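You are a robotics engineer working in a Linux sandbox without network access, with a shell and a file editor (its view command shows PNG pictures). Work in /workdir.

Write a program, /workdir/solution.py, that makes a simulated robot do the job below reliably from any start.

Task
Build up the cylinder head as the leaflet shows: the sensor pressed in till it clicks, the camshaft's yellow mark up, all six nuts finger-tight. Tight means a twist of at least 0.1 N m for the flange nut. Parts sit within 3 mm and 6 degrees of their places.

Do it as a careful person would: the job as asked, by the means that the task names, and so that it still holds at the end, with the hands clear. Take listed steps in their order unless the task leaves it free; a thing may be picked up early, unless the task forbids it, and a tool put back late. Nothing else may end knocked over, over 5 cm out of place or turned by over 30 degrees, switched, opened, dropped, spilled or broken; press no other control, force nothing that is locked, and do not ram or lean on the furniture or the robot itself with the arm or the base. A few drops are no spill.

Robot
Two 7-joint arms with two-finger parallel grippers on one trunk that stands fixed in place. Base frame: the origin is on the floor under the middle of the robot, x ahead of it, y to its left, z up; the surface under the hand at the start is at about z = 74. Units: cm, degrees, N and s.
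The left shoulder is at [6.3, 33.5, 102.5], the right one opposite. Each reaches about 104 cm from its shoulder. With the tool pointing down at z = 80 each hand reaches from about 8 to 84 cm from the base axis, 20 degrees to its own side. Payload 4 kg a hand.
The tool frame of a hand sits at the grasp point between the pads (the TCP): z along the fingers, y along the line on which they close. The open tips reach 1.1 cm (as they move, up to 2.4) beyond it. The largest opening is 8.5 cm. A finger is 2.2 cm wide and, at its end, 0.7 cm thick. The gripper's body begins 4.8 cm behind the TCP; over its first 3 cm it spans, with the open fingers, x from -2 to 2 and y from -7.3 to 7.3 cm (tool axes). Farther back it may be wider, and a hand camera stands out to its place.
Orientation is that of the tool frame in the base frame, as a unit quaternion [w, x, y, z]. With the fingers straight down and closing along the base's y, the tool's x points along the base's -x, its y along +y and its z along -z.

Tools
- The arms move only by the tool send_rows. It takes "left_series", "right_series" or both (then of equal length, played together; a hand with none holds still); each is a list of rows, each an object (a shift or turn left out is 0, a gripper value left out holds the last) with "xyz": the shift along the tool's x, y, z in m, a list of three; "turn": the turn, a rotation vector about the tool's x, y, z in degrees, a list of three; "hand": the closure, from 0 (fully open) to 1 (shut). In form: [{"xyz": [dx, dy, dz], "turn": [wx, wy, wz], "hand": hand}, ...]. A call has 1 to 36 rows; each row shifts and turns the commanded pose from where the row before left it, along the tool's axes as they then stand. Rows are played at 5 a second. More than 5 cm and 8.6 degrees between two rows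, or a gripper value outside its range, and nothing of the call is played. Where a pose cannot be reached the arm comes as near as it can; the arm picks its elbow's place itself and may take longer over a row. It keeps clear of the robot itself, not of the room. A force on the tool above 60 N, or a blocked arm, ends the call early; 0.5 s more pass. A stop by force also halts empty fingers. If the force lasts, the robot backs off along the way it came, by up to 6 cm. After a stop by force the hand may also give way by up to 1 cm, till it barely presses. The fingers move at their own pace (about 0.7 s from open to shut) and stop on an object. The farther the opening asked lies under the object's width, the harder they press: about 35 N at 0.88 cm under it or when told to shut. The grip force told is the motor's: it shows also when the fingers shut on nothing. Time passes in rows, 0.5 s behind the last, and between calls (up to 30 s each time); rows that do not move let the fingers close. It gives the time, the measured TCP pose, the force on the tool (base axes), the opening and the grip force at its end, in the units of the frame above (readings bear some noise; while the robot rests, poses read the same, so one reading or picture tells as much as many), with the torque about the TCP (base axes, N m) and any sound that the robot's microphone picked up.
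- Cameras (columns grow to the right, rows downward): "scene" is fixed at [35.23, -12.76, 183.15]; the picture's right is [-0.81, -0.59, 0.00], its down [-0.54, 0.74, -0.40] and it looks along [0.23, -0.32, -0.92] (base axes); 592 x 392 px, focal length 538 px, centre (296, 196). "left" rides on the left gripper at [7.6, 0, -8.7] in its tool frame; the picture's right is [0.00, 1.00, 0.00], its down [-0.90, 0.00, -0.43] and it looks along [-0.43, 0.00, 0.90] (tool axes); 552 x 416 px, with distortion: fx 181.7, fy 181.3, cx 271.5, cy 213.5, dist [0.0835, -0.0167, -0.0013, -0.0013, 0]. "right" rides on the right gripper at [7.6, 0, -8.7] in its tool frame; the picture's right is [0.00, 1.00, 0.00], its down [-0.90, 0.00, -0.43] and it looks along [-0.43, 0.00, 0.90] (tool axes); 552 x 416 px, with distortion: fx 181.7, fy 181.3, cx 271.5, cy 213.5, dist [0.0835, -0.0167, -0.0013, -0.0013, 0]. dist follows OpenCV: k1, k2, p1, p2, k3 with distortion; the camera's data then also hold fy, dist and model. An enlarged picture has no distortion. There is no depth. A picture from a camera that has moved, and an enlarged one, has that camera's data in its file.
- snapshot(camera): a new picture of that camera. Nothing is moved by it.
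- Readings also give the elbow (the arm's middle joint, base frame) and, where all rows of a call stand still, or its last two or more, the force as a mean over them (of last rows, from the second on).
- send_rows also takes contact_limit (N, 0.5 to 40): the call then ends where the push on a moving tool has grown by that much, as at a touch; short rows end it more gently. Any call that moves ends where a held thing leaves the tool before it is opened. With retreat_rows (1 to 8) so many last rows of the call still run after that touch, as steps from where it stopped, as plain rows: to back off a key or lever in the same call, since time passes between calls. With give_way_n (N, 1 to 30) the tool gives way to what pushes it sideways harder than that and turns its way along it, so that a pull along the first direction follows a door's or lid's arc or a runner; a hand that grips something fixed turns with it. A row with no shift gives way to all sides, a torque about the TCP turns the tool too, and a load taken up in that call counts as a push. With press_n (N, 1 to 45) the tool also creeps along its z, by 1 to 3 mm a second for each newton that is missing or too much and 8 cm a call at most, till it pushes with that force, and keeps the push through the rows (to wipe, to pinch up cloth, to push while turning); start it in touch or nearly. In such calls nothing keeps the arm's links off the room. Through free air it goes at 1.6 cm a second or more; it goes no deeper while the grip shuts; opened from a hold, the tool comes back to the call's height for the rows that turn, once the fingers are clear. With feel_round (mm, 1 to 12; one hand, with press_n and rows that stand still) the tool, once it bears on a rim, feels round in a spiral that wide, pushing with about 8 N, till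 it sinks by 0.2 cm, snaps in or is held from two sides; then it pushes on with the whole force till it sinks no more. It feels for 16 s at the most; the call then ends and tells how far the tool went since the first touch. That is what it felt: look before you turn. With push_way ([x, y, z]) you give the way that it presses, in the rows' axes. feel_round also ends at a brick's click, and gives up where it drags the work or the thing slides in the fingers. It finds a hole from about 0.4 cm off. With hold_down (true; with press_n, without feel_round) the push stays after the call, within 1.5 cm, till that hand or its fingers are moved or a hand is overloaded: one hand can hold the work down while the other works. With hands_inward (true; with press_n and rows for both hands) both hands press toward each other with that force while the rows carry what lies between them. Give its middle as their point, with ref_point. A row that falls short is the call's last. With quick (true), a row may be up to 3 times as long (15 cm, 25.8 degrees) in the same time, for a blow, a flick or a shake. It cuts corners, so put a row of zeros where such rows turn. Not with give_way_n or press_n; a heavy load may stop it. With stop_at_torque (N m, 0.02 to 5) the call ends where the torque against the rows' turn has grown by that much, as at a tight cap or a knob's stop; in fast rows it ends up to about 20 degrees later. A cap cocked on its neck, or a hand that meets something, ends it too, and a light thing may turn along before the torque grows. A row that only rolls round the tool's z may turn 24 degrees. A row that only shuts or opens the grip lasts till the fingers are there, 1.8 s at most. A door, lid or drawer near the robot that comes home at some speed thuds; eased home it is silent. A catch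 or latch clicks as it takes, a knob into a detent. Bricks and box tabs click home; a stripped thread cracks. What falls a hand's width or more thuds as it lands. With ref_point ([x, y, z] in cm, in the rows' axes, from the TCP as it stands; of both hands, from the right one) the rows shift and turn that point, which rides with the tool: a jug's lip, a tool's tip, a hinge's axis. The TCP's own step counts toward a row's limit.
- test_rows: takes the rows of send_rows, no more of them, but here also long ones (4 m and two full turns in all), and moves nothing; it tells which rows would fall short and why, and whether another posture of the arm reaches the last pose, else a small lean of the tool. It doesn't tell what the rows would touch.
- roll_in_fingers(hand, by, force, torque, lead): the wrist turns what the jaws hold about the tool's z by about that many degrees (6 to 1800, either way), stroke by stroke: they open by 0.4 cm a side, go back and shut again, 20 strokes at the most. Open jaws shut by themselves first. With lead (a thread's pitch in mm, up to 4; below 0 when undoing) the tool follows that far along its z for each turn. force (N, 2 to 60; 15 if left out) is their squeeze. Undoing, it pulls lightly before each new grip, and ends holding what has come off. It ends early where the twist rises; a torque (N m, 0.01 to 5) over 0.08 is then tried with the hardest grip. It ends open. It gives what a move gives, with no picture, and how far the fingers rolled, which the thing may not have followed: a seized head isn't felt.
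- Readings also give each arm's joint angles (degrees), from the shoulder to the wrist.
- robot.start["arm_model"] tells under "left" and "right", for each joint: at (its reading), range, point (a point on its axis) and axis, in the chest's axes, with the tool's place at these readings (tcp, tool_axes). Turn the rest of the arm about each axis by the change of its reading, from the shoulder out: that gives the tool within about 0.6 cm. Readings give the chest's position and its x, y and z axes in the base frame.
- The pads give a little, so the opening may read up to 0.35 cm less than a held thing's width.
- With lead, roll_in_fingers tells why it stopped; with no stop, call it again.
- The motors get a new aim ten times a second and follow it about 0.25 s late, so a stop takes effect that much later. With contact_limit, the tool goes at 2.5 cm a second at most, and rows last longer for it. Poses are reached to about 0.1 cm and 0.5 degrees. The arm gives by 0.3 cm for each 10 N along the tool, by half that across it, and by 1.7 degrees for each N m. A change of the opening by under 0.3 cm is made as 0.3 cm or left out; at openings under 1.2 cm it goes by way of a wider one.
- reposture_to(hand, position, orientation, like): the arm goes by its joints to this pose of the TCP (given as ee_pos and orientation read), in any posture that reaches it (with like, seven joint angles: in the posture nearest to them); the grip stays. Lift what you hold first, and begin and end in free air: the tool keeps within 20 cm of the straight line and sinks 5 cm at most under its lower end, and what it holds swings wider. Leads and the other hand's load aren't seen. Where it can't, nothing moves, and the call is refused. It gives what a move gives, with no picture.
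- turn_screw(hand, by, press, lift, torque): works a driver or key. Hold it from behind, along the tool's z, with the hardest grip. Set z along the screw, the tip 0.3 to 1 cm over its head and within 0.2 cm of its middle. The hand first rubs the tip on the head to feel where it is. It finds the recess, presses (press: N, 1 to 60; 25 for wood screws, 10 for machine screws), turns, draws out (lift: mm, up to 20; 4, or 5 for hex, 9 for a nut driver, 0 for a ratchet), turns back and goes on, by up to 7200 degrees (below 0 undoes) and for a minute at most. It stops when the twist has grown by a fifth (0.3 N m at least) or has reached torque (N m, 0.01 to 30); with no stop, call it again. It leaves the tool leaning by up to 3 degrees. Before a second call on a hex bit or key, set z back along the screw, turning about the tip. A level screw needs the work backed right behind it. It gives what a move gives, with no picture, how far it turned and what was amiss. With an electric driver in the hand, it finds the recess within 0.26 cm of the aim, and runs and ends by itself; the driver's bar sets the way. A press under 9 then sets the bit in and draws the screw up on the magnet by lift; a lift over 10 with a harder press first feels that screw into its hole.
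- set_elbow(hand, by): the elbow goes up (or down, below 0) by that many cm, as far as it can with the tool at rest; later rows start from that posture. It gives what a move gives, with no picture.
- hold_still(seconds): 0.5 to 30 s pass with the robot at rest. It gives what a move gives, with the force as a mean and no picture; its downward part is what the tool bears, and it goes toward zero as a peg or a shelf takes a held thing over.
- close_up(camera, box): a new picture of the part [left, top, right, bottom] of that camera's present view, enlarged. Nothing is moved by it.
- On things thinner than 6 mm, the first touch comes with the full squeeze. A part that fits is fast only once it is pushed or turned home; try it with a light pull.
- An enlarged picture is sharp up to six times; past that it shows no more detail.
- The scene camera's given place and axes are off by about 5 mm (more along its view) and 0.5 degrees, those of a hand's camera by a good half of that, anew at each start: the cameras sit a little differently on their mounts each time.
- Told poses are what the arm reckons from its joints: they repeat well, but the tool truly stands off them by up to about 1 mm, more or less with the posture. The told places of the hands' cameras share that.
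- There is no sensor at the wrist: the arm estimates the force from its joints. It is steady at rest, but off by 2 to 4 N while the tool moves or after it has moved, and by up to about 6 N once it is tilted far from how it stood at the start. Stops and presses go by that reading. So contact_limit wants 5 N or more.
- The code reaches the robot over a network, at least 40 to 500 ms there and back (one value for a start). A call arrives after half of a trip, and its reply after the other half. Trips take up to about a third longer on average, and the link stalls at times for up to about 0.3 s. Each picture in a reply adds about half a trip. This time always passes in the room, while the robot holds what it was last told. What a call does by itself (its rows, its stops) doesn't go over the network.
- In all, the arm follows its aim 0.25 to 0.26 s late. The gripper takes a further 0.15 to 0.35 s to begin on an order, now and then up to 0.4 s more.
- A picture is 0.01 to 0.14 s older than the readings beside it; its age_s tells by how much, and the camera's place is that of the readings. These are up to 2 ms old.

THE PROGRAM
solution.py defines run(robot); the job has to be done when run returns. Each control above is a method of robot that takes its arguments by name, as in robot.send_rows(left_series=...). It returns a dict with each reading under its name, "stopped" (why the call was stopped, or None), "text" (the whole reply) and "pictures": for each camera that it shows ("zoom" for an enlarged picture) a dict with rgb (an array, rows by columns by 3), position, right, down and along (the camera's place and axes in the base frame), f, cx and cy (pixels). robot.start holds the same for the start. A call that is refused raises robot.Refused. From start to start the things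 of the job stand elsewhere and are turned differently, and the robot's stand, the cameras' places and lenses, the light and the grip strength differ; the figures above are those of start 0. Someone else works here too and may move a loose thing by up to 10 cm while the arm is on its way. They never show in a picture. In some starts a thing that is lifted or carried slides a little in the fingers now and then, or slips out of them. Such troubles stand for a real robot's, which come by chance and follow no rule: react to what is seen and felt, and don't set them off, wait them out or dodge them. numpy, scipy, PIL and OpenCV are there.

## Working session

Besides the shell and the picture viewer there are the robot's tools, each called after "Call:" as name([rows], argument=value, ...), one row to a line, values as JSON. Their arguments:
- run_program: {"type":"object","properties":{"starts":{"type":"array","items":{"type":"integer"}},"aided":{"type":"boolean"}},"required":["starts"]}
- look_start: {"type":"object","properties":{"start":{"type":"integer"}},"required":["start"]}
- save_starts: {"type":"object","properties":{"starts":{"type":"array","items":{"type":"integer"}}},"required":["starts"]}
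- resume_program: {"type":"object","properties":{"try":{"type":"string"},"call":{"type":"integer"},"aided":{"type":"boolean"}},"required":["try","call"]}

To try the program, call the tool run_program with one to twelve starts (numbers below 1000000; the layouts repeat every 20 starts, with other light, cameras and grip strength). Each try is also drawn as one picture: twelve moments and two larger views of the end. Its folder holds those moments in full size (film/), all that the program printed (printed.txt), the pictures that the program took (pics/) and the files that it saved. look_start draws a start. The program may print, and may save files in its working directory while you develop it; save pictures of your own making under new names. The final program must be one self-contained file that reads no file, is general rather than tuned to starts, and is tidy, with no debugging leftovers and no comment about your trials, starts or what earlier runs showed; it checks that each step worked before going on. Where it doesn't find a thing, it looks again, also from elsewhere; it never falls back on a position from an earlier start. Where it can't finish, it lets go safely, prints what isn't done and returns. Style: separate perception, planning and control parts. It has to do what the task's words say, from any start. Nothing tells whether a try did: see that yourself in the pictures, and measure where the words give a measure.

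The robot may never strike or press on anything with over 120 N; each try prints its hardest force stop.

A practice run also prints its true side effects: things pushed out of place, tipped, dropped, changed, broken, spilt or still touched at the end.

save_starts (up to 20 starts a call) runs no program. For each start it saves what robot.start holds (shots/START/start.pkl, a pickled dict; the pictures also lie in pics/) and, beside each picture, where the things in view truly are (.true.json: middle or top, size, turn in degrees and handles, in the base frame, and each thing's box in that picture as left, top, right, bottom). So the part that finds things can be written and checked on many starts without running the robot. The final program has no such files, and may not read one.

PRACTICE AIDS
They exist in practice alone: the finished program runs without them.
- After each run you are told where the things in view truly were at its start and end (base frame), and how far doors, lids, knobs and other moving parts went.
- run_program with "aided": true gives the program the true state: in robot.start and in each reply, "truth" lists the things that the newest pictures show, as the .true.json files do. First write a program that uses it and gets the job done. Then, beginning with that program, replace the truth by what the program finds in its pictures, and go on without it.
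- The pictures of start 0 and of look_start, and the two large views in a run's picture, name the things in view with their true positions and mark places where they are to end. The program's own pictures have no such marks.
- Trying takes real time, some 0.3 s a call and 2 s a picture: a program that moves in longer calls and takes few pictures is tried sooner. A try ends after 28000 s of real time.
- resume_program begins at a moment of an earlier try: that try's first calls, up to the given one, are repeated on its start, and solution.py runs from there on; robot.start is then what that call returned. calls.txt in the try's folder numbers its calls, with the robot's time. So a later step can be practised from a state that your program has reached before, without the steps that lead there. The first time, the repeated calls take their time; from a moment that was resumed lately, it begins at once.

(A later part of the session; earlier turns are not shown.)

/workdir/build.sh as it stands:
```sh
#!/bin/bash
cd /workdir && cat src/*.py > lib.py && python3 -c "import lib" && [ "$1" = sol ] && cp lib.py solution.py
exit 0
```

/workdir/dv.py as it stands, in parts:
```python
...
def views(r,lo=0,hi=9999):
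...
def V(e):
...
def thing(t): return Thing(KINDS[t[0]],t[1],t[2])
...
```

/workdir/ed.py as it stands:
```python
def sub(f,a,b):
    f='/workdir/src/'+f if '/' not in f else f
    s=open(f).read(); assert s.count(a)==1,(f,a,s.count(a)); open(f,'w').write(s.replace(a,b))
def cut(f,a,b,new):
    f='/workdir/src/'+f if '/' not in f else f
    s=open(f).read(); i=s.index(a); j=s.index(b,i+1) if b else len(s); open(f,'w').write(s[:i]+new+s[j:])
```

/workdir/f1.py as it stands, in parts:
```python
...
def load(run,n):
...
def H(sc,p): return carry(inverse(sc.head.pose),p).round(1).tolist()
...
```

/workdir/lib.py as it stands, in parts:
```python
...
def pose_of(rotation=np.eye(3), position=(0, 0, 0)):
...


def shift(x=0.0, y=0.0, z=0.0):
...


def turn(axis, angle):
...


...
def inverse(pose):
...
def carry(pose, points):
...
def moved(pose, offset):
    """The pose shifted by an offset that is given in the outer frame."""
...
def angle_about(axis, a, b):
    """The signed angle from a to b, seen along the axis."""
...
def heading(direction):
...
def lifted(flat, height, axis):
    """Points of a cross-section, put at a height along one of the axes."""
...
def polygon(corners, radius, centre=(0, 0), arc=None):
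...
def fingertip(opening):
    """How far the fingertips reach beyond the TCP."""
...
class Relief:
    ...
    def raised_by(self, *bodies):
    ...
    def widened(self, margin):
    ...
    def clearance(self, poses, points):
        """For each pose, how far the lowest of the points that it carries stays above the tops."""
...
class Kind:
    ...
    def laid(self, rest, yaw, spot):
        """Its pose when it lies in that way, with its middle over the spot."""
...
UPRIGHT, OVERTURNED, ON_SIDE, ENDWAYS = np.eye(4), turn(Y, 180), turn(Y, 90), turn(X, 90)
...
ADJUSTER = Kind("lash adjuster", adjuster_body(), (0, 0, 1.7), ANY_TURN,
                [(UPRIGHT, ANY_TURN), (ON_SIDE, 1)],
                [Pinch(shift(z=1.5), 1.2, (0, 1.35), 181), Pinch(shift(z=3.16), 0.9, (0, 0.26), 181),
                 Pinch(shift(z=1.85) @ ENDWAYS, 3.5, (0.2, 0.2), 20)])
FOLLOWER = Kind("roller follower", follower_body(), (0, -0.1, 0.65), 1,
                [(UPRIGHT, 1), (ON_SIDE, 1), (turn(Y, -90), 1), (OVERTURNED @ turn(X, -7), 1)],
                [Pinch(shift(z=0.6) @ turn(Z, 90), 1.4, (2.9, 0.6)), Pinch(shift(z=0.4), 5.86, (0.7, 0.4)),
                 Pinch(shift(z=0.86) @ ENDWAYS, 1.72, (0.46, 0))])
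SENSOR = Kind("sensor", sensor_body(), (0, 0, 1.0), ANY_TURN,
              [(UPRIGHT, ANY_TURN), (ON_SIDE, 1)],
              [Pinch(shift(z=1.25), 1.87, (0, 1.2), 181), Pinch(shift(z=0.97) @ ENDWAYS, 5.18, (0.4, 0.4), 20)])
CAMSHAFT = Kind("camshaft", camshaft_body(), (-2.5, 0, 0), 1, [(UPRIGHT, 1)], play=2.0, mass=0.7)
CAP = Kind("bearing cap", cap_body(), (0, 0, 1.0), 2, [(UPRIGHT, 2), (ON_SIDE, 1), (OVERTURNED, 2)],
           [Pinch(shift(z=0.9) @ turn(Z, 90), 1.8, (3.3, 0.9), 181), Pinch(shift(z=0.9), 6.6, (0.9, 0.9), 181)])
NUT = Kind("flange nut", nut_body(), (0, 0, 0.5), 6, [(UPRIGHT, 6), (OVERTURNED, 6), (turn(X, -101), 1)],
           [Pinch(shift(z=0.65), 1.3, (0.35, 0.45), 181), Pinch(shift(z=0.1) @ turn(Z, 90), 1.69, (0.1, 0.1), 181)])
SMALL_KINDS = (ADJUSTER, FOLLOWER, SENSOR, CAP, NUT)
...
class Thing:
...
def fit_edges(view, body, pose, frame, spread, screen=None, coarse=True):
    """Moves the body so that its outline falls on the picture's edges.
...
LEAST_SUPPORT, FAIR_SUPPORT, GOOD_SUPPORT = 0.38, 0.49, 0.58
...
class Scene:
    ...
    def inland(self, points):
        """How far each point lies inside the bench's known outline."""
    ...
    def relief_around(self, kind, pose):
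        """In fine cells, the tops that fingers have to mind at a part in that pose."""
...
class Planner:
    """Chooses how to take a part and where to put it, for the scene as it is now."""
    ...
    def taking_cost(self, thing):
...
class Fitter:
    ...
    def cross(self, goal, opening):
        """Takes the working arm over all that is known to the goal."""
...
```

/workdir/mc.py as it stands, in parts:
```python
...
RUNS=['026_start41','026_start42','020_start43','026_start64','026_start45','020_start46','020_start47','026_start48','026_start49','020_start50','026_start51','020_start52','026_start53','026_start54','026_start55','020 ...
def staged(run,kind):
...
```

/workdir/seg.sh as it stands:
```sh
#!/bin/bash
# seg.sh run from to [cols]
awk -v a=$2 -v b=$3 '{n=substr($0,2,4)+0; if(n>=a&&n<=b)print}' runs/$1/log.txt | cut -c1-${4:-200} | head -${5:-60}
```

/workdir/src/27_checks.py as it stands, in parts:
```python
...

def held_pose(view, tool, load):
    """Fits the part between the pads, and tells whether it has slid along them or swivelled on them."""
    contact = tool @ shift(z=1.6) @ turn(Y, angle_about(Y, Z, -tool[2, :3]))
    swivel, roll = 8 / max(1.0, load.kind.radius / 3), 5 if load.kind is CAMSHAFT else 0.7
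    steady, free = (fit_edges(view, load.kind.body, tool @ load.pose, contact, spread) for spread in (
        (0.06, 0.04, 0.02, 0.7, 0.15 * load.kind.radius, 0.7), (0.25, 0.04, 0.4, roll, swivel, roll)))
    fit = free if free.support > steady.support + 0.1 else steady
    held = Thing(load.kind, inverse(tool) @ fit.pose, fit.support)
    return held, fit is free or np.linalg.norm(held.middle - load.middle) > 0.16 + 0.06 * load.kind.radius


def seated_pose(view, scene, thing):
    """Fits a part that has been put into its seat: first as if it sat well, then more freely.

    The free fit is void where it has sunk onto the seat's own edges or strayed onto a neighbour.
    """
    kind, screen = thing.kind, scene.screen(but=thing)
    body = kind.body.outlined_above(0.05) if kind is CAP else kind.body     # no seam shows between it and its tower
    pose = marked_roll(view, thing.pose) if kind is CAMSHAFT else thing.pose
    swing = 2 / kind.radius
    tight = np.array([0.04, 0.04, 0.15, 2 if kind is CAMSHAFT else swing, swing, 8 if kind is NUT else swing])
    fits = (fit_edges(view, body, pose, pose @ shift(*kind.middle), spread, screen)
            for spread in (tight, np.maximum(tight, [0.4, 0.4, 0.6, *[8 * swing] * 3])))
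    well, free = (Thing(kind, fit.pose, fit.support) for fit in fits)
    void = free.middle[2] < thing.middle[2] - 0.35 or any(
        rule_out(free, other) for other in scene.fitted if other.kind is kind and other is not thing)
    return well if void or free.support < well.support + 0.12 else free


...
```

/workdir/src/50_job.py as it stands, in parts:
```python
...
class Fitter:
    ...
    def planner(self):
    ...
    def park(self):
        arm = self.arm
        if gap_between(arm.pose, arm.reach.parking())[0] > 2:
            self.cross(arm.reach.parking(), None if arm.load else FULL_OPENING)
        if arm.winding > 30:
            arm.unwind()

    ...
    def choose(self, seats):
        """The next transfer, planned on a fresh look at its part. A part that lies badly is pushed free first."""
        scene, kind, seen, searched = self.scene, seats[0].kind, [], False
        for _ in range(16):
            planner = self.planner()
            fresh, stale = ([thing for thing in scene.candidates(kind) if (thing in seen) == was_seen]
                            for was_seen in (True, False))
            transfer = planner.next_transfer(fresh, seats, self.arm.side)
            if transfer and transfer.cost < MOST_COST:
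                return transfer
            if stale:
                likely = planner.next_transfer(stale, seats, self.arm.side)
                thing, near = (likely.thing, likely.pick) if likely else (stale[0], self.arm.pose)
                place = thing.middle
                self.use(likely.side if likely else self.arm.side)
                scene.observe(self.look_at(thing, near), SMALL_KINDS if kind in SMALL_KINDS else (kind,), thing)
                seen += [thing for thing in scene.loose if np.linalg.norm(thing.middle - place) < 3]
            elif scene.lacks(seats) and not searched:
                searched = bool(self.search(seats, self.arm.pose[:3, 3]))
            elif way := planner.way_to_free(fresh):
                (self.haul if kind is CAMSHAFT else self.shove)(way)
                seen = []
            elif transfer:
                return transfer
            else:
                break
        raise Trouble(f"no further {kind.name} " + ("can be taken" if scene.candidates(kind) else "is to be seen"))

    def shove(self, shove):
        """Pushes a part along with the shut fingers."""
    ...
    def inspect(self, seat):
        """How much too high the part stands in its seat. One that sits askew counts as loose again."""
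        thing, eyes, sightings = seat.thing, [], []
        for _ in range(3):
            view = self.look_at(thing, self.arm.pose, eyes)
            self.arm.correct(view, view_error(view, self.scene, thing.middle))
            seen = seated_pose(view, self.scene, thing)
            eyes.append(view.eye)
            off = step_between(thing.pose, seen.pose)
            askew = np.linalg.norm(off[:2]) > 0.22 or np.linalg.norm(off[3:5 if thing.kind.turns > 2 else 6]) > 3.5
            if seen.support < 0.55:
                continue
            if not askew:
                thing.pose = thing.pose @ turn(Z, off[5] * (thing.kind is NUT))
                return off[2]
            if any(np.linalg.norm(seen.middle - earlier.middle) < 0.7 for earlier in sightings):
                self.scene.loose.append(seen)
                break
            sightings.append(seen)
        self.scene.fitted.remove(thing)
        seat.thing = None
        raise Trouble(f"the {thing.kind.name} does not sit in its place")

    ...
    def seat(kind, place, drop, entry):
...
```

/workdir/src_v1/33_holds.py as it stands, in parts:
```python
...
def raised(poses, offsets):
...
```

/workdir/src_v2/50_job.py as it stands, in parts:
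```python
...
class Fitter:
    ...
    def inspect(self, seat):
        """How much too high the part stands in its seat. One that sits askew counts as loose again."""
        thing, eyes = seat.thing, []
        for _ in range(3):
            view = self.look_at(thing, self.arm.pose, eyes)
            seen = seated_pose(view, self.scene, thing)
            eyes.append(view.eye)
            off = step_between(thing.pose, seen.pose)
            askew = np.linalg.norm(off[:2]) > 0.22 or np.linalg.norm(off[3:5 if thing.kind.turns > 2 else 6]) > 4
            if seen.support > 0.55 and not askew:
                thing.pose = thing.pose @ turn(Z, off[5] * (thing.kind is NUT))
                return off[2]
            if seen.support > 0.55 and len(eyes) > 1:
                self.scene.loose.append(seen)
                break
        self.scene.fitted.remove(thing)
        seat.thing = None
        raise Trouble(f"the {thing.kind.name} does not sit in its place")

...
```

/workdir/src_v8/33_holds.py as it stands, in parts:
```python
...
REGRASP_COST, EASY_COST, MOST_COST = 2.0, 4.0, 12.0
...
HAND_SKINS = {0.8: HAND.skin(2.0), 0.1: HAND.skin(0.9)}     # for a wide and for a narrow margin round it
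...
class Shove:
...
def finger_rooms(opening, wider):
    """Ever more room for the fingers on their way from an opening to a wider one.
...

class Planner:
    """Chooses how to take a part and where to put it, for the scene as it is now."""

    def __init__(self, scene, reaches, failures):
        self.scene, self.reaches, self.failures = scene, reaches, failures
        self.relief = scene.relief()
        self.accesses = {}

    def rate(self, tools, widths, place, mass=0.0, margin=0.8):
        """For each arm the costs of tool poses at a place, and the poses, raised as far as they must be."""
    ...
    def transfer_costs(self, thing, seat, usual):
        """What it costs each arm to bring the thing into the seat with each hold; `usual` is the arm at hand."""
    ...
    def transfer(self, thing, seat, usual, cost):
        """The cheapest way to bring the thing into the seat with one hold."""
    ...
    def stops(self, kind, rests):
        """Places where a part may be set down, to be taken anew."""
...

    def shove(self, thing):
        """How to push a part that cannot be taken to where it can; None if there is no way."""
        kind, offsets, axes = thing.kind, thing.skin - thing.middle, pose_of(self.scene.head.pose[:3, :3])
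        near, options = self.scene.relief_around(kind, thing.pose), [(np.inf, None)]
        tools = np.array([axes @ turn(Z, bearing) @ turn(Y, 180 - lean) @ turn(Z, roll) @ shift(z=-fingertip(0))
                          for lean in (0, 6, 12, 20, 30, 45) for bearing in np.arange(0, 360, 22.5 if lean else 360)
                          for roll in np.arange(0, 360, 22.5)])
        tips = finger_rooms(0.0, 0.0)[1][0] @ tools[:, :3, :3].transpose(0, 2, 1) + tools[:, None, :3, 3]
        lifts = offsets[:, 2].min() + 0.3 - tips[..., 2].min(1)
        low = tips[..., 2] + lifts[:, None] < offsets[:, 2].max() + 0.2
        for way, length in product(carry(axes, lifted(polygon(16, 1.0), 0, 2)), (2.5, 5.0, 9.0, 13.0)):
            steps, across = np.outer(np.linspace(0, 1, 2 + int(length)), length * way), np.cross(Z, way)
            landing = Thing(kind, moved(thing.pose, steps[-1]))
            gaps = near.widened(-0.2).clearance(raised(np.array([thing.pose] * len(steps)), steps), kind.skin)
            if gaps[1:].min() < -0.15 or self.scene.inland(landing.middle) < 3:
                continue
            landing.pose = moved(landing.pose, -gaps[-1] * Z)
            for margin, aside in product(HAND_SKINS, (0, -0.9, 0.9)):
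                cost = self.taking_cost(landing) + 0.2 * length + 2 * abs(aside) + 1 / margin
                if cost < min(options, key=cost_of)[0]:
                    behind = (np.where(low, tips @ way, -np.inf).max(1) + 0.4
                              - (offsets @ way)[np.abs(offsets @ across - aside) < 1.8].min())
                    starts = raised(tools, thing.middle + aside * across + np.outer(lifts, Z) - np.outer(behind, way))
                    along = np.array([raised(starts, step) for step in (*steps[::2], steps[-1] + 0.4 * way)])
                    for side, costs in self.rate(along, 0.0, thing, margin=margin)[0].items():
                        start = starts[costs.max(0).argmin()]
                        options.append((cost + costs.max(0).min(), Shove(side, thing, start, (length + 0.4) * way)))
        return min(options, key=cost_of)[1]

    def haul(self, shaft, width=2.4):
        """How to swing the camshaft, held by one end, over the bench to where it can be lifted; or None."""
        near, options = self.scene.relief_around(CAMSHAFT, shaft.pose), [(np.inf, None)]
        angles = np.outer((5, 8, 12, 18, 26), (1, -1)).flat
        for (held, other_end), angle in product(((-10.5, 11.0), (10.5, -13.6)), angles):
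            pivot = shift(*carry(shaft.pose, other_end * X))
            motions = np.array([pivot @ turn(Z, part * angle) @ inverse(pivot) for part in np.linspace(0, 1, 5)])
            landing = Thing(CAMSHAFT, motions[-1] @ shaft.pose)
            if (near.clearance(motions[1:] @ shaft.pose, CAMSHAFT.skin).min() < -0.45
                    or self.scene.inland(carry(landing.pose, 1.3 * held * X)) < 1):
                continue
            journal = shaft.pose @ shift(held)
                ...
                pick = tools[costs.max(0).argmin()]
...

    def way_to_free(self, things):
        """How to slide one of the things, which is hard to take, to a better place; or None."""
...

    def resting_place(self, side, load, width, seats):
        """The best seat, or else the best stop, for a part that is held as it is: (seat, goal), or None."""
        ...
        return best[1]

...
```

```bash
cd /workdir && export OMP_NUM_THREADS=1 OPENBLAS_NUM_THREADS=1; python3 - <<'E'
from ed import *
cut('27_checks.py','def held_pose','def seated_pose','''def held_pose(view, tool, load):
    """Fits the part between the pads, and tells whether it has slid along them or swivelled on them."""
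    kind, contact = load.kind, tool @ shift(z=1.6) @ turn(Y, angle_about(Y, Z, -tool[2, :3]))
    swivel, roll = 8 / max(1.0, kind.radius / 3), 5 if kind is CAMSHAFT else 0.7
    steady, free = (fit_edges(view, kind.body, tool @ load.pose, contact, spread) for spread in (
        (0.06, 0.04, 0.02, roll, 0.15 * kind.radius, 0.7), (0.25, 0.04, 0.4, roll, swivel, roll)))
    has_slid = free.support > steady.support + 0.1
    fit = free if has_slid else steady
    if kind is CAMSHAFT:        # its roll shows but faintly, so it gets a fit of its own
        fit = fit_edges(view, kind.body, fit.pose, fit.pose, (0.02, 0.02, 0.02, 4, 0.2, 0.2))
    held = Thing(kind, inverse(tool) @ fit.pose, fit.support)
    return held, has_slid or np.linalg.norm(held.middle - load.middle) > 0.16 + 0.06 * kind.radius


''')
sub('50_job.py','else 6]) > 3.5','else 6]) > 4')
E
./build.sh
cat > mc3.py <<'E'
"""parts dropped round the head: can they be taken or shoved, with or without their neighbours? mc3.py h0|h1 N"""
from mc import *
def case(seed):
    rng=np.random.default_rng(seed); run=RUNS[seed%20]; kind=[ADJUSTER,FOLLOWER,SENSOR,CAP,NUT][rng.choice(5,p=[.27,.25,.1,.13,.25])]
    sc,R,seats=staged(run,kind); own=[t for t in sc.loose if t.kind is kind]
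    if not own: return
    old=own[rng.integers(len(own))]; sc.loose=[t for t in sc.loose if t.kind is not kind]; rel=sc.ground.raised_by(*(t.body for t in sc.loose))
    for _ in range(300):
        rest=ON_SIDE if kind in(SENSOR,ADJUSTER) else kind.rests[rng.integers(len(kind.rests))][0]
        a=rng.uniform(0,.9); spot=((1-a)*old.middle+a*seats[0].pose[:3,3])*[1,1,0]+74*Z+np.r_[rng.normal(0,4,2),0]
        pose=kind.laid(rest,rng.uniform(0,360),spot); gap=rel.clearance([pose],kind.skin)[0]; under=rel.widened(-.3).clearance([shift(*spot)],[0*Z])[0]
        if gap>-1 and abs(gap-under)<.1 and sc.inland(spot)>1: pose=moved(pose,-gap*Z); break
    else: return
    t=Thing(kind,pose); sc.loose.append(t); return run,sc,R,seats,t
if __name__=='__main__':
    n=bad=sh=freed=0; half=int(sys.argv[1][1:])
    for seed in (range(half,int(sys.argv[2]),2) if len(sys.argv)==3 else list(map(int,sys.argv[2:]))[half::2]):
        c=case(seed)
        if not c: continue
        run,sc,R,seats,t=c; n+=1; P=Planner(sc,R,[]); cost=P.taking_cost(t)
        if np.isinf(cost):
            sh+=1
            if P.shove(t) is None:
                bad+=1; near=[o for o in sc.loose if o is not t and np.linalg.norm(o.skin-t.middle,axis=1).min()<9]; ok=[]
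                for L in ([o for o in near if o.kind is not CAMSHAFT],[o for o in near if o.kind is CAMSHAFT]):
                    sc.loose=[o for o in sc.loose if o not in L]; P=Planner(sc,R,[]); ok.append(bool(L) and bool(np.isfinite(P.taking_cost(t)) or P.shove(t)))
                freed+=ok[0]
                print(seed,run[-2:],t.kind.name[-8:],carry(inverse(sc.head.pose),t.middle),'up',t.pose[2,:3],'yaw',round(heading((inverse(sc.head.pose)@t.pose)[:3,[2,1][int(abs(t.pose[2,2])>.5 or t.kind in (FOLLOWER,CAP))]])),'far',round(min(np.linalg.norm((t.middle-r.shoulder)[:2]) for r in R.values())),len(near),ok,flush=True)
    print('n',n,'shove',sh,'bad',bad,'freed',freed)
E
cat both.sh; time ./both.sh mc3.py 400
```

```text
#!/bin/bash
export OMP_NUM_THREADS=1 OPENBLAS_NUM_THREADS=1
python3 $1 h0 > v/h0.txt 2>&1 & python3 $1 h1 > v/h1.txt 2>&1; wait; cat v/h0.txt v/h1.txt | cut -c1-${2:-330} | head -${3:-45}
n 0 shove 0 bad 0 freed 0
n 0 shove 0 bad 0 freed 0
real	0m1.170s
user	0m2.001s
sys	0m0.210s
```

```bash
cd /workdir && export OMP_NUM_THREADS=1 OPENBLAS_NUM_THREADS=1; cat > two.sh <<'E'
#!/bin/bash
export OMP_NUM_THREADS=1 OPENBLAS_NUM_THREADS=1; f=$1; shift
python3 $f h0 "$@" > v/h0.txt 2>&1 & python3 $f h1 "$@" > v/h1.txt 2>&1; wait; cat v/h0.txt v/h1.txt | cut -c1-160 | head -70
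E
chmod +x two.sh; time ./two.sh mc3.py 400
```

```text
46 47 ange nut [-13.7  -1.2   1.3] up [0. 0. 1.] yaw 151 far 38 0 [False, False]
196 57 ange nut [13.4  3.2  1.4] up [-0.  0. -1.] yaw -175 far 70 0 [False, False]
n 200 shove 11 bad 2 freed 0
145 46 sensor [9.8 8.4 0.9] up [-1.  0.  0.] yaw -168 far 75 1 [False, False]
n 200 shove 12 bad 1 freed 0
real	2m35.482s
user	4m44.064s
sys	0m0.918s
```

```bash
cd /workdir && export OMP_NUM_THREADS=1 OPENBLAS_NUM_THREADS=1; python3 - <<'E'
from ed import *
cut('33_holds.py','''    def shove(self, thing):''','''    def haul(self, shaft''','''    def shove(self, thing):
        """How to push a part that cannot be taken to where it can; None if there is no way."""
        kind, axes = thing.kind, pose_of(self.scene.head.pose[:3, :3])
        near, options = self.scene.relief_around(kind, thing.pose), [(np.inf, None)]
        tools = np.array([axes @ turn(Z, bearing) @ turn(Y, 180 - lean) @ turn(Z, roll) @ shift(z=-fingertip(0))
                          for lean in (0, 6, 12, 20, 30, 45) for bearing in np.arange(0, 360, 22.5 if lean else 360)
                          for roll in np.arange(0, 360, 22.5)])
        for way, length in product(carry(axes, lifted(polygon(16, 1.0), 0, 2)), (2.5, 5.0, 9.0, 13.0)):
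            steps = np.outer(np.linspace(0, 1, 2 + int(length)), length * way)
            landing = Thing(kind, moved(thing.pose, steps[-1]))
            gaps = near.widened(-0.2).clearance(raised(np.array([thing.pose] * len(steps)), steps), kind.skin)
            if gaps[1:].min() < -0.15 or self.scene.inland(landing.middle) < 3:
                continue
            landing.pose = moved(landing.pose, -gaps[-1] * Z)
            for margin, aside in product(HAND_SKINS, (0, -0.9, 0.9)):
                cost = self.taking_cost(landing) + 0.2 * length + 2 * abs(aside) + 1 / margin
                if cost < min(options, key=cost_of)[0] and len(starts := behind(thing, tools, way, aside)):
                    along = np.array([raised(starts, step) for step in (*steps[::2], steps[-1] + 0.4 * way)])
                    for side, costs in self.rate(along, 0.0, thing, margin=margin)[0].items():
                        start = starts[costs.max(0).argmin()]
                        options.append((cost + costs.max(0).min(), Shove(side, thing, start, (length + 0.4) * way)))
        return min(options, key=cost_of)[1]

''')
sub('33_holds.py','''class Planner:''','''def behind(thing, tools, way, aside):
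    """Sets the shut tool just behind a thing that is to be pushed that way, with its front so far aside.

    Only those poses are kept in which that front reaches across the thing's middle, lest it glance off.
    """
    across, offsets = np.cross(Z, way), thing.skin - thing.middle
    tips = finger_rooms(0.0, 0.0)[1][0] @ tools[:, :3, :3].transpose(0, 2, 1) + tools[:, None, :3, 3]
    lifts = offsets[:, 2].min() + 0.3 - tips[..., 2].min(1)
    ahead = np.where(tips[..., 2] + lifts[:, None] < offsets[:, 2].max() + 0.2, tips @ way, -np.inf)
    front = np.where(ahead > ahead.max(1, keepdims=True) - 0.4, tips @ across, np.nan)
    left, right = np.nanmax(front, 1), np.nanmin(front, 1)
    back = ahead.max(1) + 0.4 - (offsets @ way)[np.abs(offsets @ across - aside) < 1.8].min()
    shifts = thing.middle + np.outer(aside - (left + right) / 2, across) + np.outer(lifts, Z) - np.outer(back, way)
    return raised(tools, shifts)[(left - right) / 2 > max(abs(aside) + 0.1, 0.5)]


class Planner:''')
E
./build.sh; time ./two.sh mc3.py 400
cat > g10.py <<'E'
from f1 import *
sc,R=load('035_start117',184); t=[t for t in sc.loose if t.kind is ADJUSTER][0]; t.pose=moved(t.pose,carry(sc.head.pose,(-10.47,-9.41,.6))-t.middle); t.support=.8
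P=Planner(sc,R,[]); s=P.shove(t); print(P.taking_cost(t),s and (H(sc,s.start[:3,3]),lean(s.start),sc.head.pose[:3,:3].T@s.push),sc.inland(t.middle),heading((inverse(sc.head.pose)@t.pose)[:3,2]))
sc.loose=[t]; P=Planner(sc,R,[]); s=P.shove(t); print(P.taking_cost(t),s and (H(sc,s.start[:3,3]),lean(s.start),sc.head.pose[:3,:3].T@s.push))
Image.fromarray(np.hstack([V(e).rgb for e in views('035_start117',182,182)+views('035_start117',208,208)])).save('v/m.png')
E
python3 g10.py
```

```text
46 47 ange nut [-13.7  -1.2   1.3] up [0. 0. 1.] yaw 151 far 38 0 [False, False]
196 57 ange nut [13.4  3.2  1.4] up [-0.  0. -1.] yaw -175 far 70 0 [False, False]
n 200 shove 11 bad 2 freed 0
17 78 ange nut [1.7 9.6 0.6] up [-0.  0. -1.] yaw -116 far 75 0 [False, False]
145 46 sensor [9.8 8.4 0.9] up [-1.  0.  0.] yaw -168 far 75 1 [False, False]
201 42 ange nut [-7.6  8.1  0.6] up [-0.  0. -1.] yaw 2 far 71 0 [False, False]
n 200 shove 12 bad 3 freed 0
inf None 7.590000769473058 -14.98720867529631
3.0262071114627043 ([-6.7, -10.3, 3.0], 20, array([-5.40000000e+00,  6.59276873e-16,  0.00000000e+00]))
real	2m17.214s
user	4m10.501s
sys	0m0.854s
```

View /workdir/v/m.png

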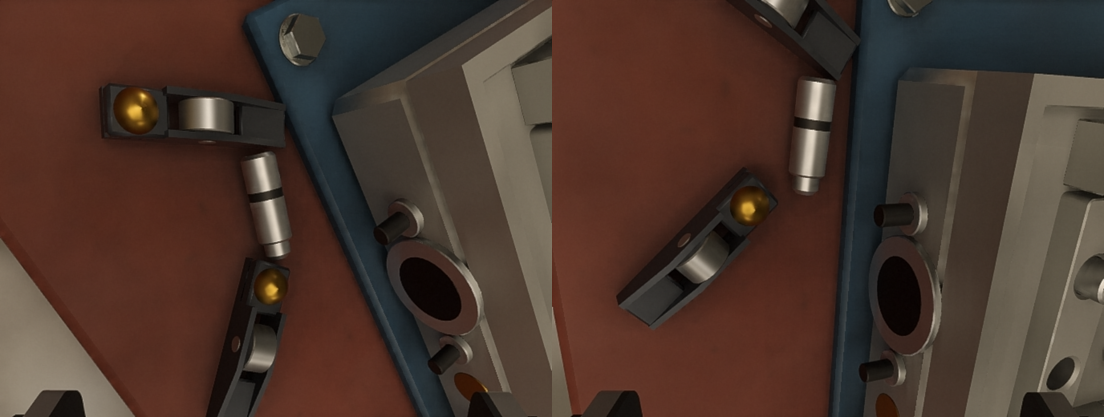

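```bash
cd /workdir && export OMP_NUM_THREADS=1 OPENBLAS_NUM_THREADS=1; python3 - <<'E'
from ed import *
cut('33_holds.py','''    def way_to_free(self, things):''','''    def resting_place(''','''    def hemmed_in(self, things):
        return [thing for thing in things if thing.support > LEAST_SUPPORT and self.taking_cost(thing) > EASY_COST]

    def way_to_free(self, things):
        """How to slide one of the things, which is hard to take, to a better place; or None."""
        ways = ((self.haul if thing.kind is CAMSHAFT else self.shove)(thing) for thing in self.hemmed_in(things))
        return next(filter(None, ways), None)

    def clearing(self, things, usual):
        """The transfer that takes a neighbour away from one of the things, which is hard to take; or None."""
        pairs = [(np.linalg.norm(other.skin - thing.middle, axis=1).min(), thing, other)
                 for thing, other in product(self.hemmed_in(things), self.scene.loose)
                 if other is not thing and other.kind in SMALL_KINDS]
        for _, thing, other in sorted((pair for pair in pairs if pair[0] < 7), key=cost_of):
            options = [(self.transfer_costs(other, stop, usual).min(), stop)
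                       for stop in self.stops(other.kind, other.kind.rests)
                       if np.linalg.norm(stop.pose[:3, 3] - thing.middle) > 12]
            cost, stop = min(options, key=cost_of, default=(np.inf, None))
            if np.isfinite(cost):
                return self.transfer(other, stop, usual, cost)
        return None

''')
sub('50_job.py','''            elif transfer:
                return transfer
''','''            elif transfer := transfer or planner.clearing(fresh, self.arm.side):
                return transfer
''')
sub('50_job.py','A part that lies badly is pushed free first.','A part that lies badly is freed first.')
sub('50_job.py','''        arm = self.arm
        found = self.planner().resting_place(arm.side, arm.load, arm.opening, seats)
''','''        arm, seats = self.arm, [seat for seat in seats if seat.kind is self.arm.load.kind]
        found = self.planner().resting_place(arm.side, arm.load, arm.opening, seats)
''')
E
./build.sh; cat > g10.py <<'E'
from f1 import *
sc,R=load('035_start117',184); t=[t for t in sc.loose if t.kind is ADJUSTER][0]; t.pose=moved(t.pose,carry(sc.head.pose,(-10.47,-9.41,.6))-t.middle); t.support=.8
for k in range(3):
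    P=Planner(sc,R,[]); print('taking',P.taking_cost(t),'shove',bool(P.way_to_free([t]))); t0=time.time(); tr=P.clearing([t],'left')
    if not tr: break
    print(H(sc,tr.thing.middle),tr.thing.pose[2,:3].round(1),'->',H(sc,tr.seat.pose[:3,3]),tr.seat.pose[2,:3].round(1),tr.cost,tr.width,round(time.time()-t0)); tr.thing.pose=tr.seat.pose
E
python3 g10.py; ./seg.sh 035_start117 545 694 150 400 | grep -E "INHEAD|TAKE|PUT|lower|TROUBLE|SEATS|looked|GAVEUP" | head -50
```

```text
taking inf shove False
[-13.9, -10.2, 0.7] [-0. -0.  1.] -> [-51.6, -8.3, 0.0] [0. 0. 1.] 1.1079326466315569 1.4 13
taking inf shove True
[-6.6, -12.4, 0.7] [ 0. -0.  1.] -> [10.7, -12.1, 0.0] [0. 0. 1.] 0.7209123883118573 1.4 14
taking 3.0262071114627043 shove False
[ 550 1214.2] TROUBLE inspect the flange nut does not sit in its place
[ 550 1214.2]   SEATS inf [0, 0, 0, 0, 0]
[ 553 1220.9]   looked nut[0.33, -2.31, 14.56] up[-0.47, 0.12, 0.88] s0.86 => ['nut[0.33, -2.31, 14.56] up[-0.47, 0.12, 0.88] s0.86']
[ 553 1220.9] TAKE r nut[0.33, -2.31, 14.56] up[-0.47, 0.12, 0.88] s0.86 cost 1.47 w 1.3 lean 22 8 hold [-0.08, -0.0, 2.94] -> [10.5, -2.4, 13.8]
[ 564 1246.5]   lower True [-0.04, 0.14, 0.28]
[ 566 1249.2]   PUT nut seat [10.5, -2.4, 13.8]
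[ 570 1257.6]   looked nut[52.79, 6.47, 0.5] up[-0.0, 0.0, 1.0] s0.84 => ['nut[52.8, 6.47, 0.5] up[-0.0, 0.0, 1.0] s0.84']
[ 570 1257.6] TAKE r nut[52.8, 6.47, 0.5] up[-0.0, 0.0, 1.0] s0.84 cost 1.25 w 1.3 lean 15 15 hold [-0.17, -0.0, 2.96] -> [10.5, 2.4, 13.8]
[ 580 1277.2]   lower True [-0.03, 0.04, 0.06]
[ 582 1279.8]   PUT nut seat [10.5, 2.4, 13.8]
[ 586 1287.8]   looked nut[36.09, -6.58, 0.5] up[-0.0, 0.0, 1.0] s0.86 => ['nut[36.09, -6.58, 0.5] up[-0.0, 0.0, 1.0] s0.86']
[ 586 1287.8] TAKE r nut[36.09, -6.58, 0.5] up[-0.0, 0.0, 1.0] s0.86 cost 1.27 w 1.3 lean 15 15 hold [-0.17, -0.0, 2.96] -> [0.0, -2.4, 13.8]
[ 597 1313.5]   lower False [-0.06, 0.1, 0.31]
[ 603 1328.2]   lower False [-0.01, 0.08, 0.31]
[ 609 1342.7]   lower False [-0.09, 0.04, 0.28]
[ 615 1356.7]   lower False [-0.06, 0.09, 0.3]
[ 621 1371.5]   lower False [-0.05, 0.1, 0.29]
[ 622 1372.5] TROUBLE put the flange nut does not go into its place
[ 628 1382.0]   lower True [-0.08, 0.05, 0.23]
[ 630 1384.6]   PUT nut stop [10.0, -12.0, 0.0]
[ 630 1384.6]   SEATS 4 [0, 0, 0]
[ 632 1388.0]   SEATS inf [0, 0, 0]
[ 636 1403.2]   looked nut[9.93, -12.03, 0.5] up[-0.0, 0.0, 1.0] s0.81 => ['nut[9.91, -12.05, 0.5] up[-0.0, 0.0, 1.0] s0.86']
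[ 636 1403.2] TAKE l nut[9.91, -12.05, 0.5] up[-0.0, 0.0, 1.0] s0.86 cost 1.1 w 1.3 lean 0 0 hold [0.0, 0.0, 2.9] -> [-10.5, 2.4, 13.8]
[ 646 1420.9]   lower True [-0.02, 0.08, 0.05]
[ 648 1423.3]   PUT nut seat [-10.5, 2.4, 13.8]
[ 652 1430.0]   looked nut[4.24, 15.99, 0.5] up[-0.0, 0.0, 1.0] s0.84 => ['nut[4.24, 15.99, 0.5] up[-0.0, -0.0, 1.0] s0.84']
[ 652 1430.0] TAKE l nut[4.24, 15.99, 0.5] up[-0.0, -0.0, 1.0] s0.84 cost 1.25 w 1.3 lean 15 15 hold [-0.17, -0.0, 2.96] -> [-10.5, -2.4, 13.8]
[ 664 1449.6] TROUBLE put the flange nut has slipped out
[ 669 1457.4]   SEATS 4 [1, 0]
[ 672 1460.4]   searched 1 lacks [] ['follower[-13.97, -10.15, 0.65] up[-0.0, 0.0, 1.0] s0.73', 'adjuster[-10.15, -8.59, 0.6] up[-1.0, -0.0, -0.0] s0.
[ 672 1460.4]   SEATS inf [1, 0]
[ 677 1474.1]   looked nut[39.69, 22.28, 0.5] up[0.0, 0.0, 1.0] s0.90 => ['nut[39.69, 22.28, 0.5] up[0.0, 0.0, 1.0] s0.90']
[ 677 1474.1] TAKE r nut[39.69, 22.28, 0.5] up[0.0, 0.0, 1.0] s0.90 cost 2.03 w 1.3 lean 30 30 hold [-0.33, -0.0, 3.1] -> [0.0, -2.4, 13.8]
[ 687 1492.8]   lower True [0.0, 0.06, 0.06]
[ 689 1495.4]   PUT nut seat [0.0, -2.4, 13.8]
```

```bash
cd /workdir && ./seg.sh 035_start123 610 1195 170 2000 | grep -E "INHEAD|TAKE|PUT|lower|TROUBLE|CHAOS|GAVEUP|SHOVE" | head -70
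```

```text
[ 615 1372.0] TROUBLE take the bearing cap did not come up
[ 627 1392.8] TAKE r cap[40.87, 2.38, 1.0] up[-0.0, -0.0, 1.0] s0.84 cost 1.19 w 1.8 lean 0 0 hold [0.0, 0.0, 3.59] -> [10.5, 0.0, 11.55]
[ 639 1413.5] CHAOS cap [10.52, -0.03, 20.21]
[ 639 1413.5] TROUBLE put the bearing cap has slipped out
[ 651 1431.8] TAKE r cap[35.0, -4.31, 1.0] up[-0.0, -0.0, 1.0] s0.88 cost 1.24 w 6.6 lean 0 0 hold [0.0, 0.0, 1.95] -> [0.0, 0.0, 11.3]
[ 663 1453.3]   lower True [-0.01, 0.03, -0.14]
[ 665 1455.9]   PUT cap seat [0.0, 0.0, 11.3]
[ 669 1463.1] TAKE r cap[6.1, 16.52, 1.0] up[0.0, -0.0, 1.0] s0.86 cost 2.11 w 1.8 lean 30 30 hold [1.55, 0.0, 4.41] -> [-10.5, 0.0, 11.3]
[ 681 1483.5] CHAOS cap [-10.57, -3.49, 19.49]
[ 681 1483.5] TROUBLE put the bearing cap has slipped out
[ 691 1499.5] TROUBLE inspect the bearing cap does not sit in its place
[ 741 1618.4] TROUBLE inspect the bearing cap does not sit in its place
[ 743 1621.0]   INHEAD cap[-5.38, -2.18, 13.59] up[-0.99, 0.17, 0.01] s0.61 175
[ 745 1631.9]   INHEAD cap[1.66, -2.19, 15.0] up[-0.99, 0.17, 0.01] s0.64 175
[ 747 1642.9]   INHEAD cap[5.96, -2.22, 14.02] up[-0.92, -0.39, 0.01] s0.68 202
[ 749 1653.4]   INHEAD cap[5.82, -4.05, 9.12] up[-0.99, -0.16, 0.03] s0.55 164
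[ 803 1779.5] TROUBLE choose no further bearing cap is to be seen
[ 806 1783.8] GAVEUP no further bearing cap is to be seen []
[ 809 1786.5] SURVEY [66.0, 1.44, 74.0] -90.03 {'head': 1, 'leaflet': 1, 'rest': 1, 'tray': 1, 'block': 1, 'adjuster': 2, 'follower': 3, 'sensor': 1, 'camshaft': 1, 'cap'
[ 813 1800.9] TAKE r nut[39.97, -11.87, 0.5] up[-0.0, -0.0, 1.0] s0.88 cost 1.1 w 1.3 lean 0 0 hold [0.0, 0.0, 2.9] -> [0.0, -2.4, 13.8]
[ 825 1821.3] CHAOS nut [-0.03, -2.51, 19.41]
[ 825 1821.3] TROUBLE put the flange nut has slipped out
[ 838 1842.1] TAKE r nut[52.36, -5.6, 0.5] up[-0.0, 0.0, 1.0] s0.85 cost 1.1 w 1.3 lean 0 0 hold [0.0, 0.0, 2.9] -> [10.5, 2.4, 13.8]
[ 848 1860.6]   lower True [0.01, 0.0, 0.03]
[ 850 1863.5]   PUT nut seat [10.5, 2.4, 13.8]
[ 854 1871.2] TAKE r nut[34.54, 6.71, 0.5] up[-0.0, 0.0, 1.0] s0.87 cost 1.1 w 1.3 lean 0 0 hold [0.0, 0.0, 2.9] -> [10.5, -2.4, 13.8]
[ 866 1891.3] CHAOS nut [10.56, -2.38, 19.37]
[ 866 1891.3] TROUBLE put the flange nut has slipped out
[ 873 1903.2] TAKE r nut[29.92, 6.47, 0.5] up[-0.0, 0.0, 1.0] s0.84 cost 1.1 w 1.3 lean 0 0 hold [0.0, 0.0, 2.9] -> [10.5, -2.4, 13.8]
[ 884 1938.0]   lower False [-0.02, 0.43, 1.05]
[ 890 1963.3]   lower False [-0.13, 0.37, 0.95]
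[ 896 1988.4]   lower False [-0.43, 0.02, 0.89]
[ 902 2013.6]   lower False [-0.03, 0.42, 0.86]
[ 908 2039.5]   lower False [-0.34, 0.0, 0.78]
[ 909 2040.6] TROUBLE put the flange nut does not go into its place
[ 915 2050.1]   lower True [0.03, 0.03, -0.18]
[ 917 2052.7]   PUT nut stop [31.6, 0.0, 0.0]
[ 921 2060.5] TAKE r nut[31.63, 0.14, 0.5] up[-0.0, 0.0, 1.0] s0.87 cost 1.11 w 1.3 lean 0 0 hold [0.0, -0.0, 2.9] -> [0.0, -2.4, 13.8]
[ 932 2096.3]   lower False [-0.06, 0.33, 1.06]
[ 938 2122.9]   lower False [-0.04, 0.33, 0.96]
[ 944 2149.3]   lower False [-0.45, 0.0, 0.88]
[ 950 2176.8]   lower False [-0.02, 0.36, 0.81]
[ 956 2204.8]   lower False [-0.41, -0.08, 0.75]
[ 957 2206.0] TROUBLE put the flange nut does not go into its place
[ 963 2217.4]   lower True [-0.02, 0.07, -0.17]
[ 965 2220.3]   PUT nut stop [32.0, 0.0, 0.0]
[ 972 2232.4] TAKE r nut[31.98, 0.24, 0.5] up[-0.0, -0.0, 1.0] s0.86 cost 1.14 w 1.3 lean 7 8 hold [-0.08, -0.0, 2.94] -> [0.0, 2.4, 13.8]
[ 982 2251.0]   lower True [0.0, 0.04, 0.07]
[ 984 2254.0]   PUT nut seat [0.0, 2.4, 13.8]
[ 988 2261.8] TAKE r nut[33.2, -11.87, 0.5] up[-0.0, 0.0, 1.0] s0.81 cost 1.18 w 1.3 lean 0 0 hold [0.0, 0.0, 2.9] -> [0.0, -2.4, 13.8]
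[1000 2281.8] CHAOS nut [0.09, -2.34, 19.32]
[1000 2281.8] TROUBLE put the flange nut has slipped out
[1009 2297.7] TAKE r nut[31.72, 13.95, 0.5] up[-0.0, -0.0, 1.0] s0.81 cost 1.19 w 1.3 lean 7 8 hold [0.42, 0.0, 2.94] -> [0.0, -2.4, 13.8]
[1020 2333.3]   lower False [-0.59, 0.14, 2.15]
[1026 2357.7]   lower False [-0.21, 0.49, 0.95]
[1032 2382.7]   lower False [-0.4, -0.03, 0.89]
[1038 2407.7]   lower False [-0.07, 0.38, 0.82]
[1044 2433.2]   lower False [0.12, 0.47, 0.74]
[1045 2434.3] TROUBLE put the flange nut does not go into its place
[1051 2443.6]   lower True [0.02, 0.04, -0.27]
[1053 2446.2]   PUT nut stop [32.0, 0.0, 0.0]
[1057 2454.4] TAKE r nut[32.04, 0.2, 0.5] up[-0.0, 0.0, 1.0] s0.90 cost 1.19 w 1.3 lean 8 8 hold [-0.42, -0.0, 2.94] -> [10.5, -2.4, 13.8]
[1068 2489.1]   lower False [-0.06, 0.4, 0.99]
[1074 2514.8]   lower False [-0.48, -0.07, 0.76]
[1080 2539.9]   lower False [-0.35, -0.05, 0.69]
[1086 2565.7]   lower False [-0.49, 0.02, 0.69]
[1092 2590.2]   lower False [-0.43, 0.05, 0.68]
[1093 2591.4] TROUBLE put the flange nut does not go into its place
[1099 2601.2]   lower True [0.04, 0.05, -0.21]
[1101 2604.2]   PUT nut stop [32.0, 0.0, 0.0]
```

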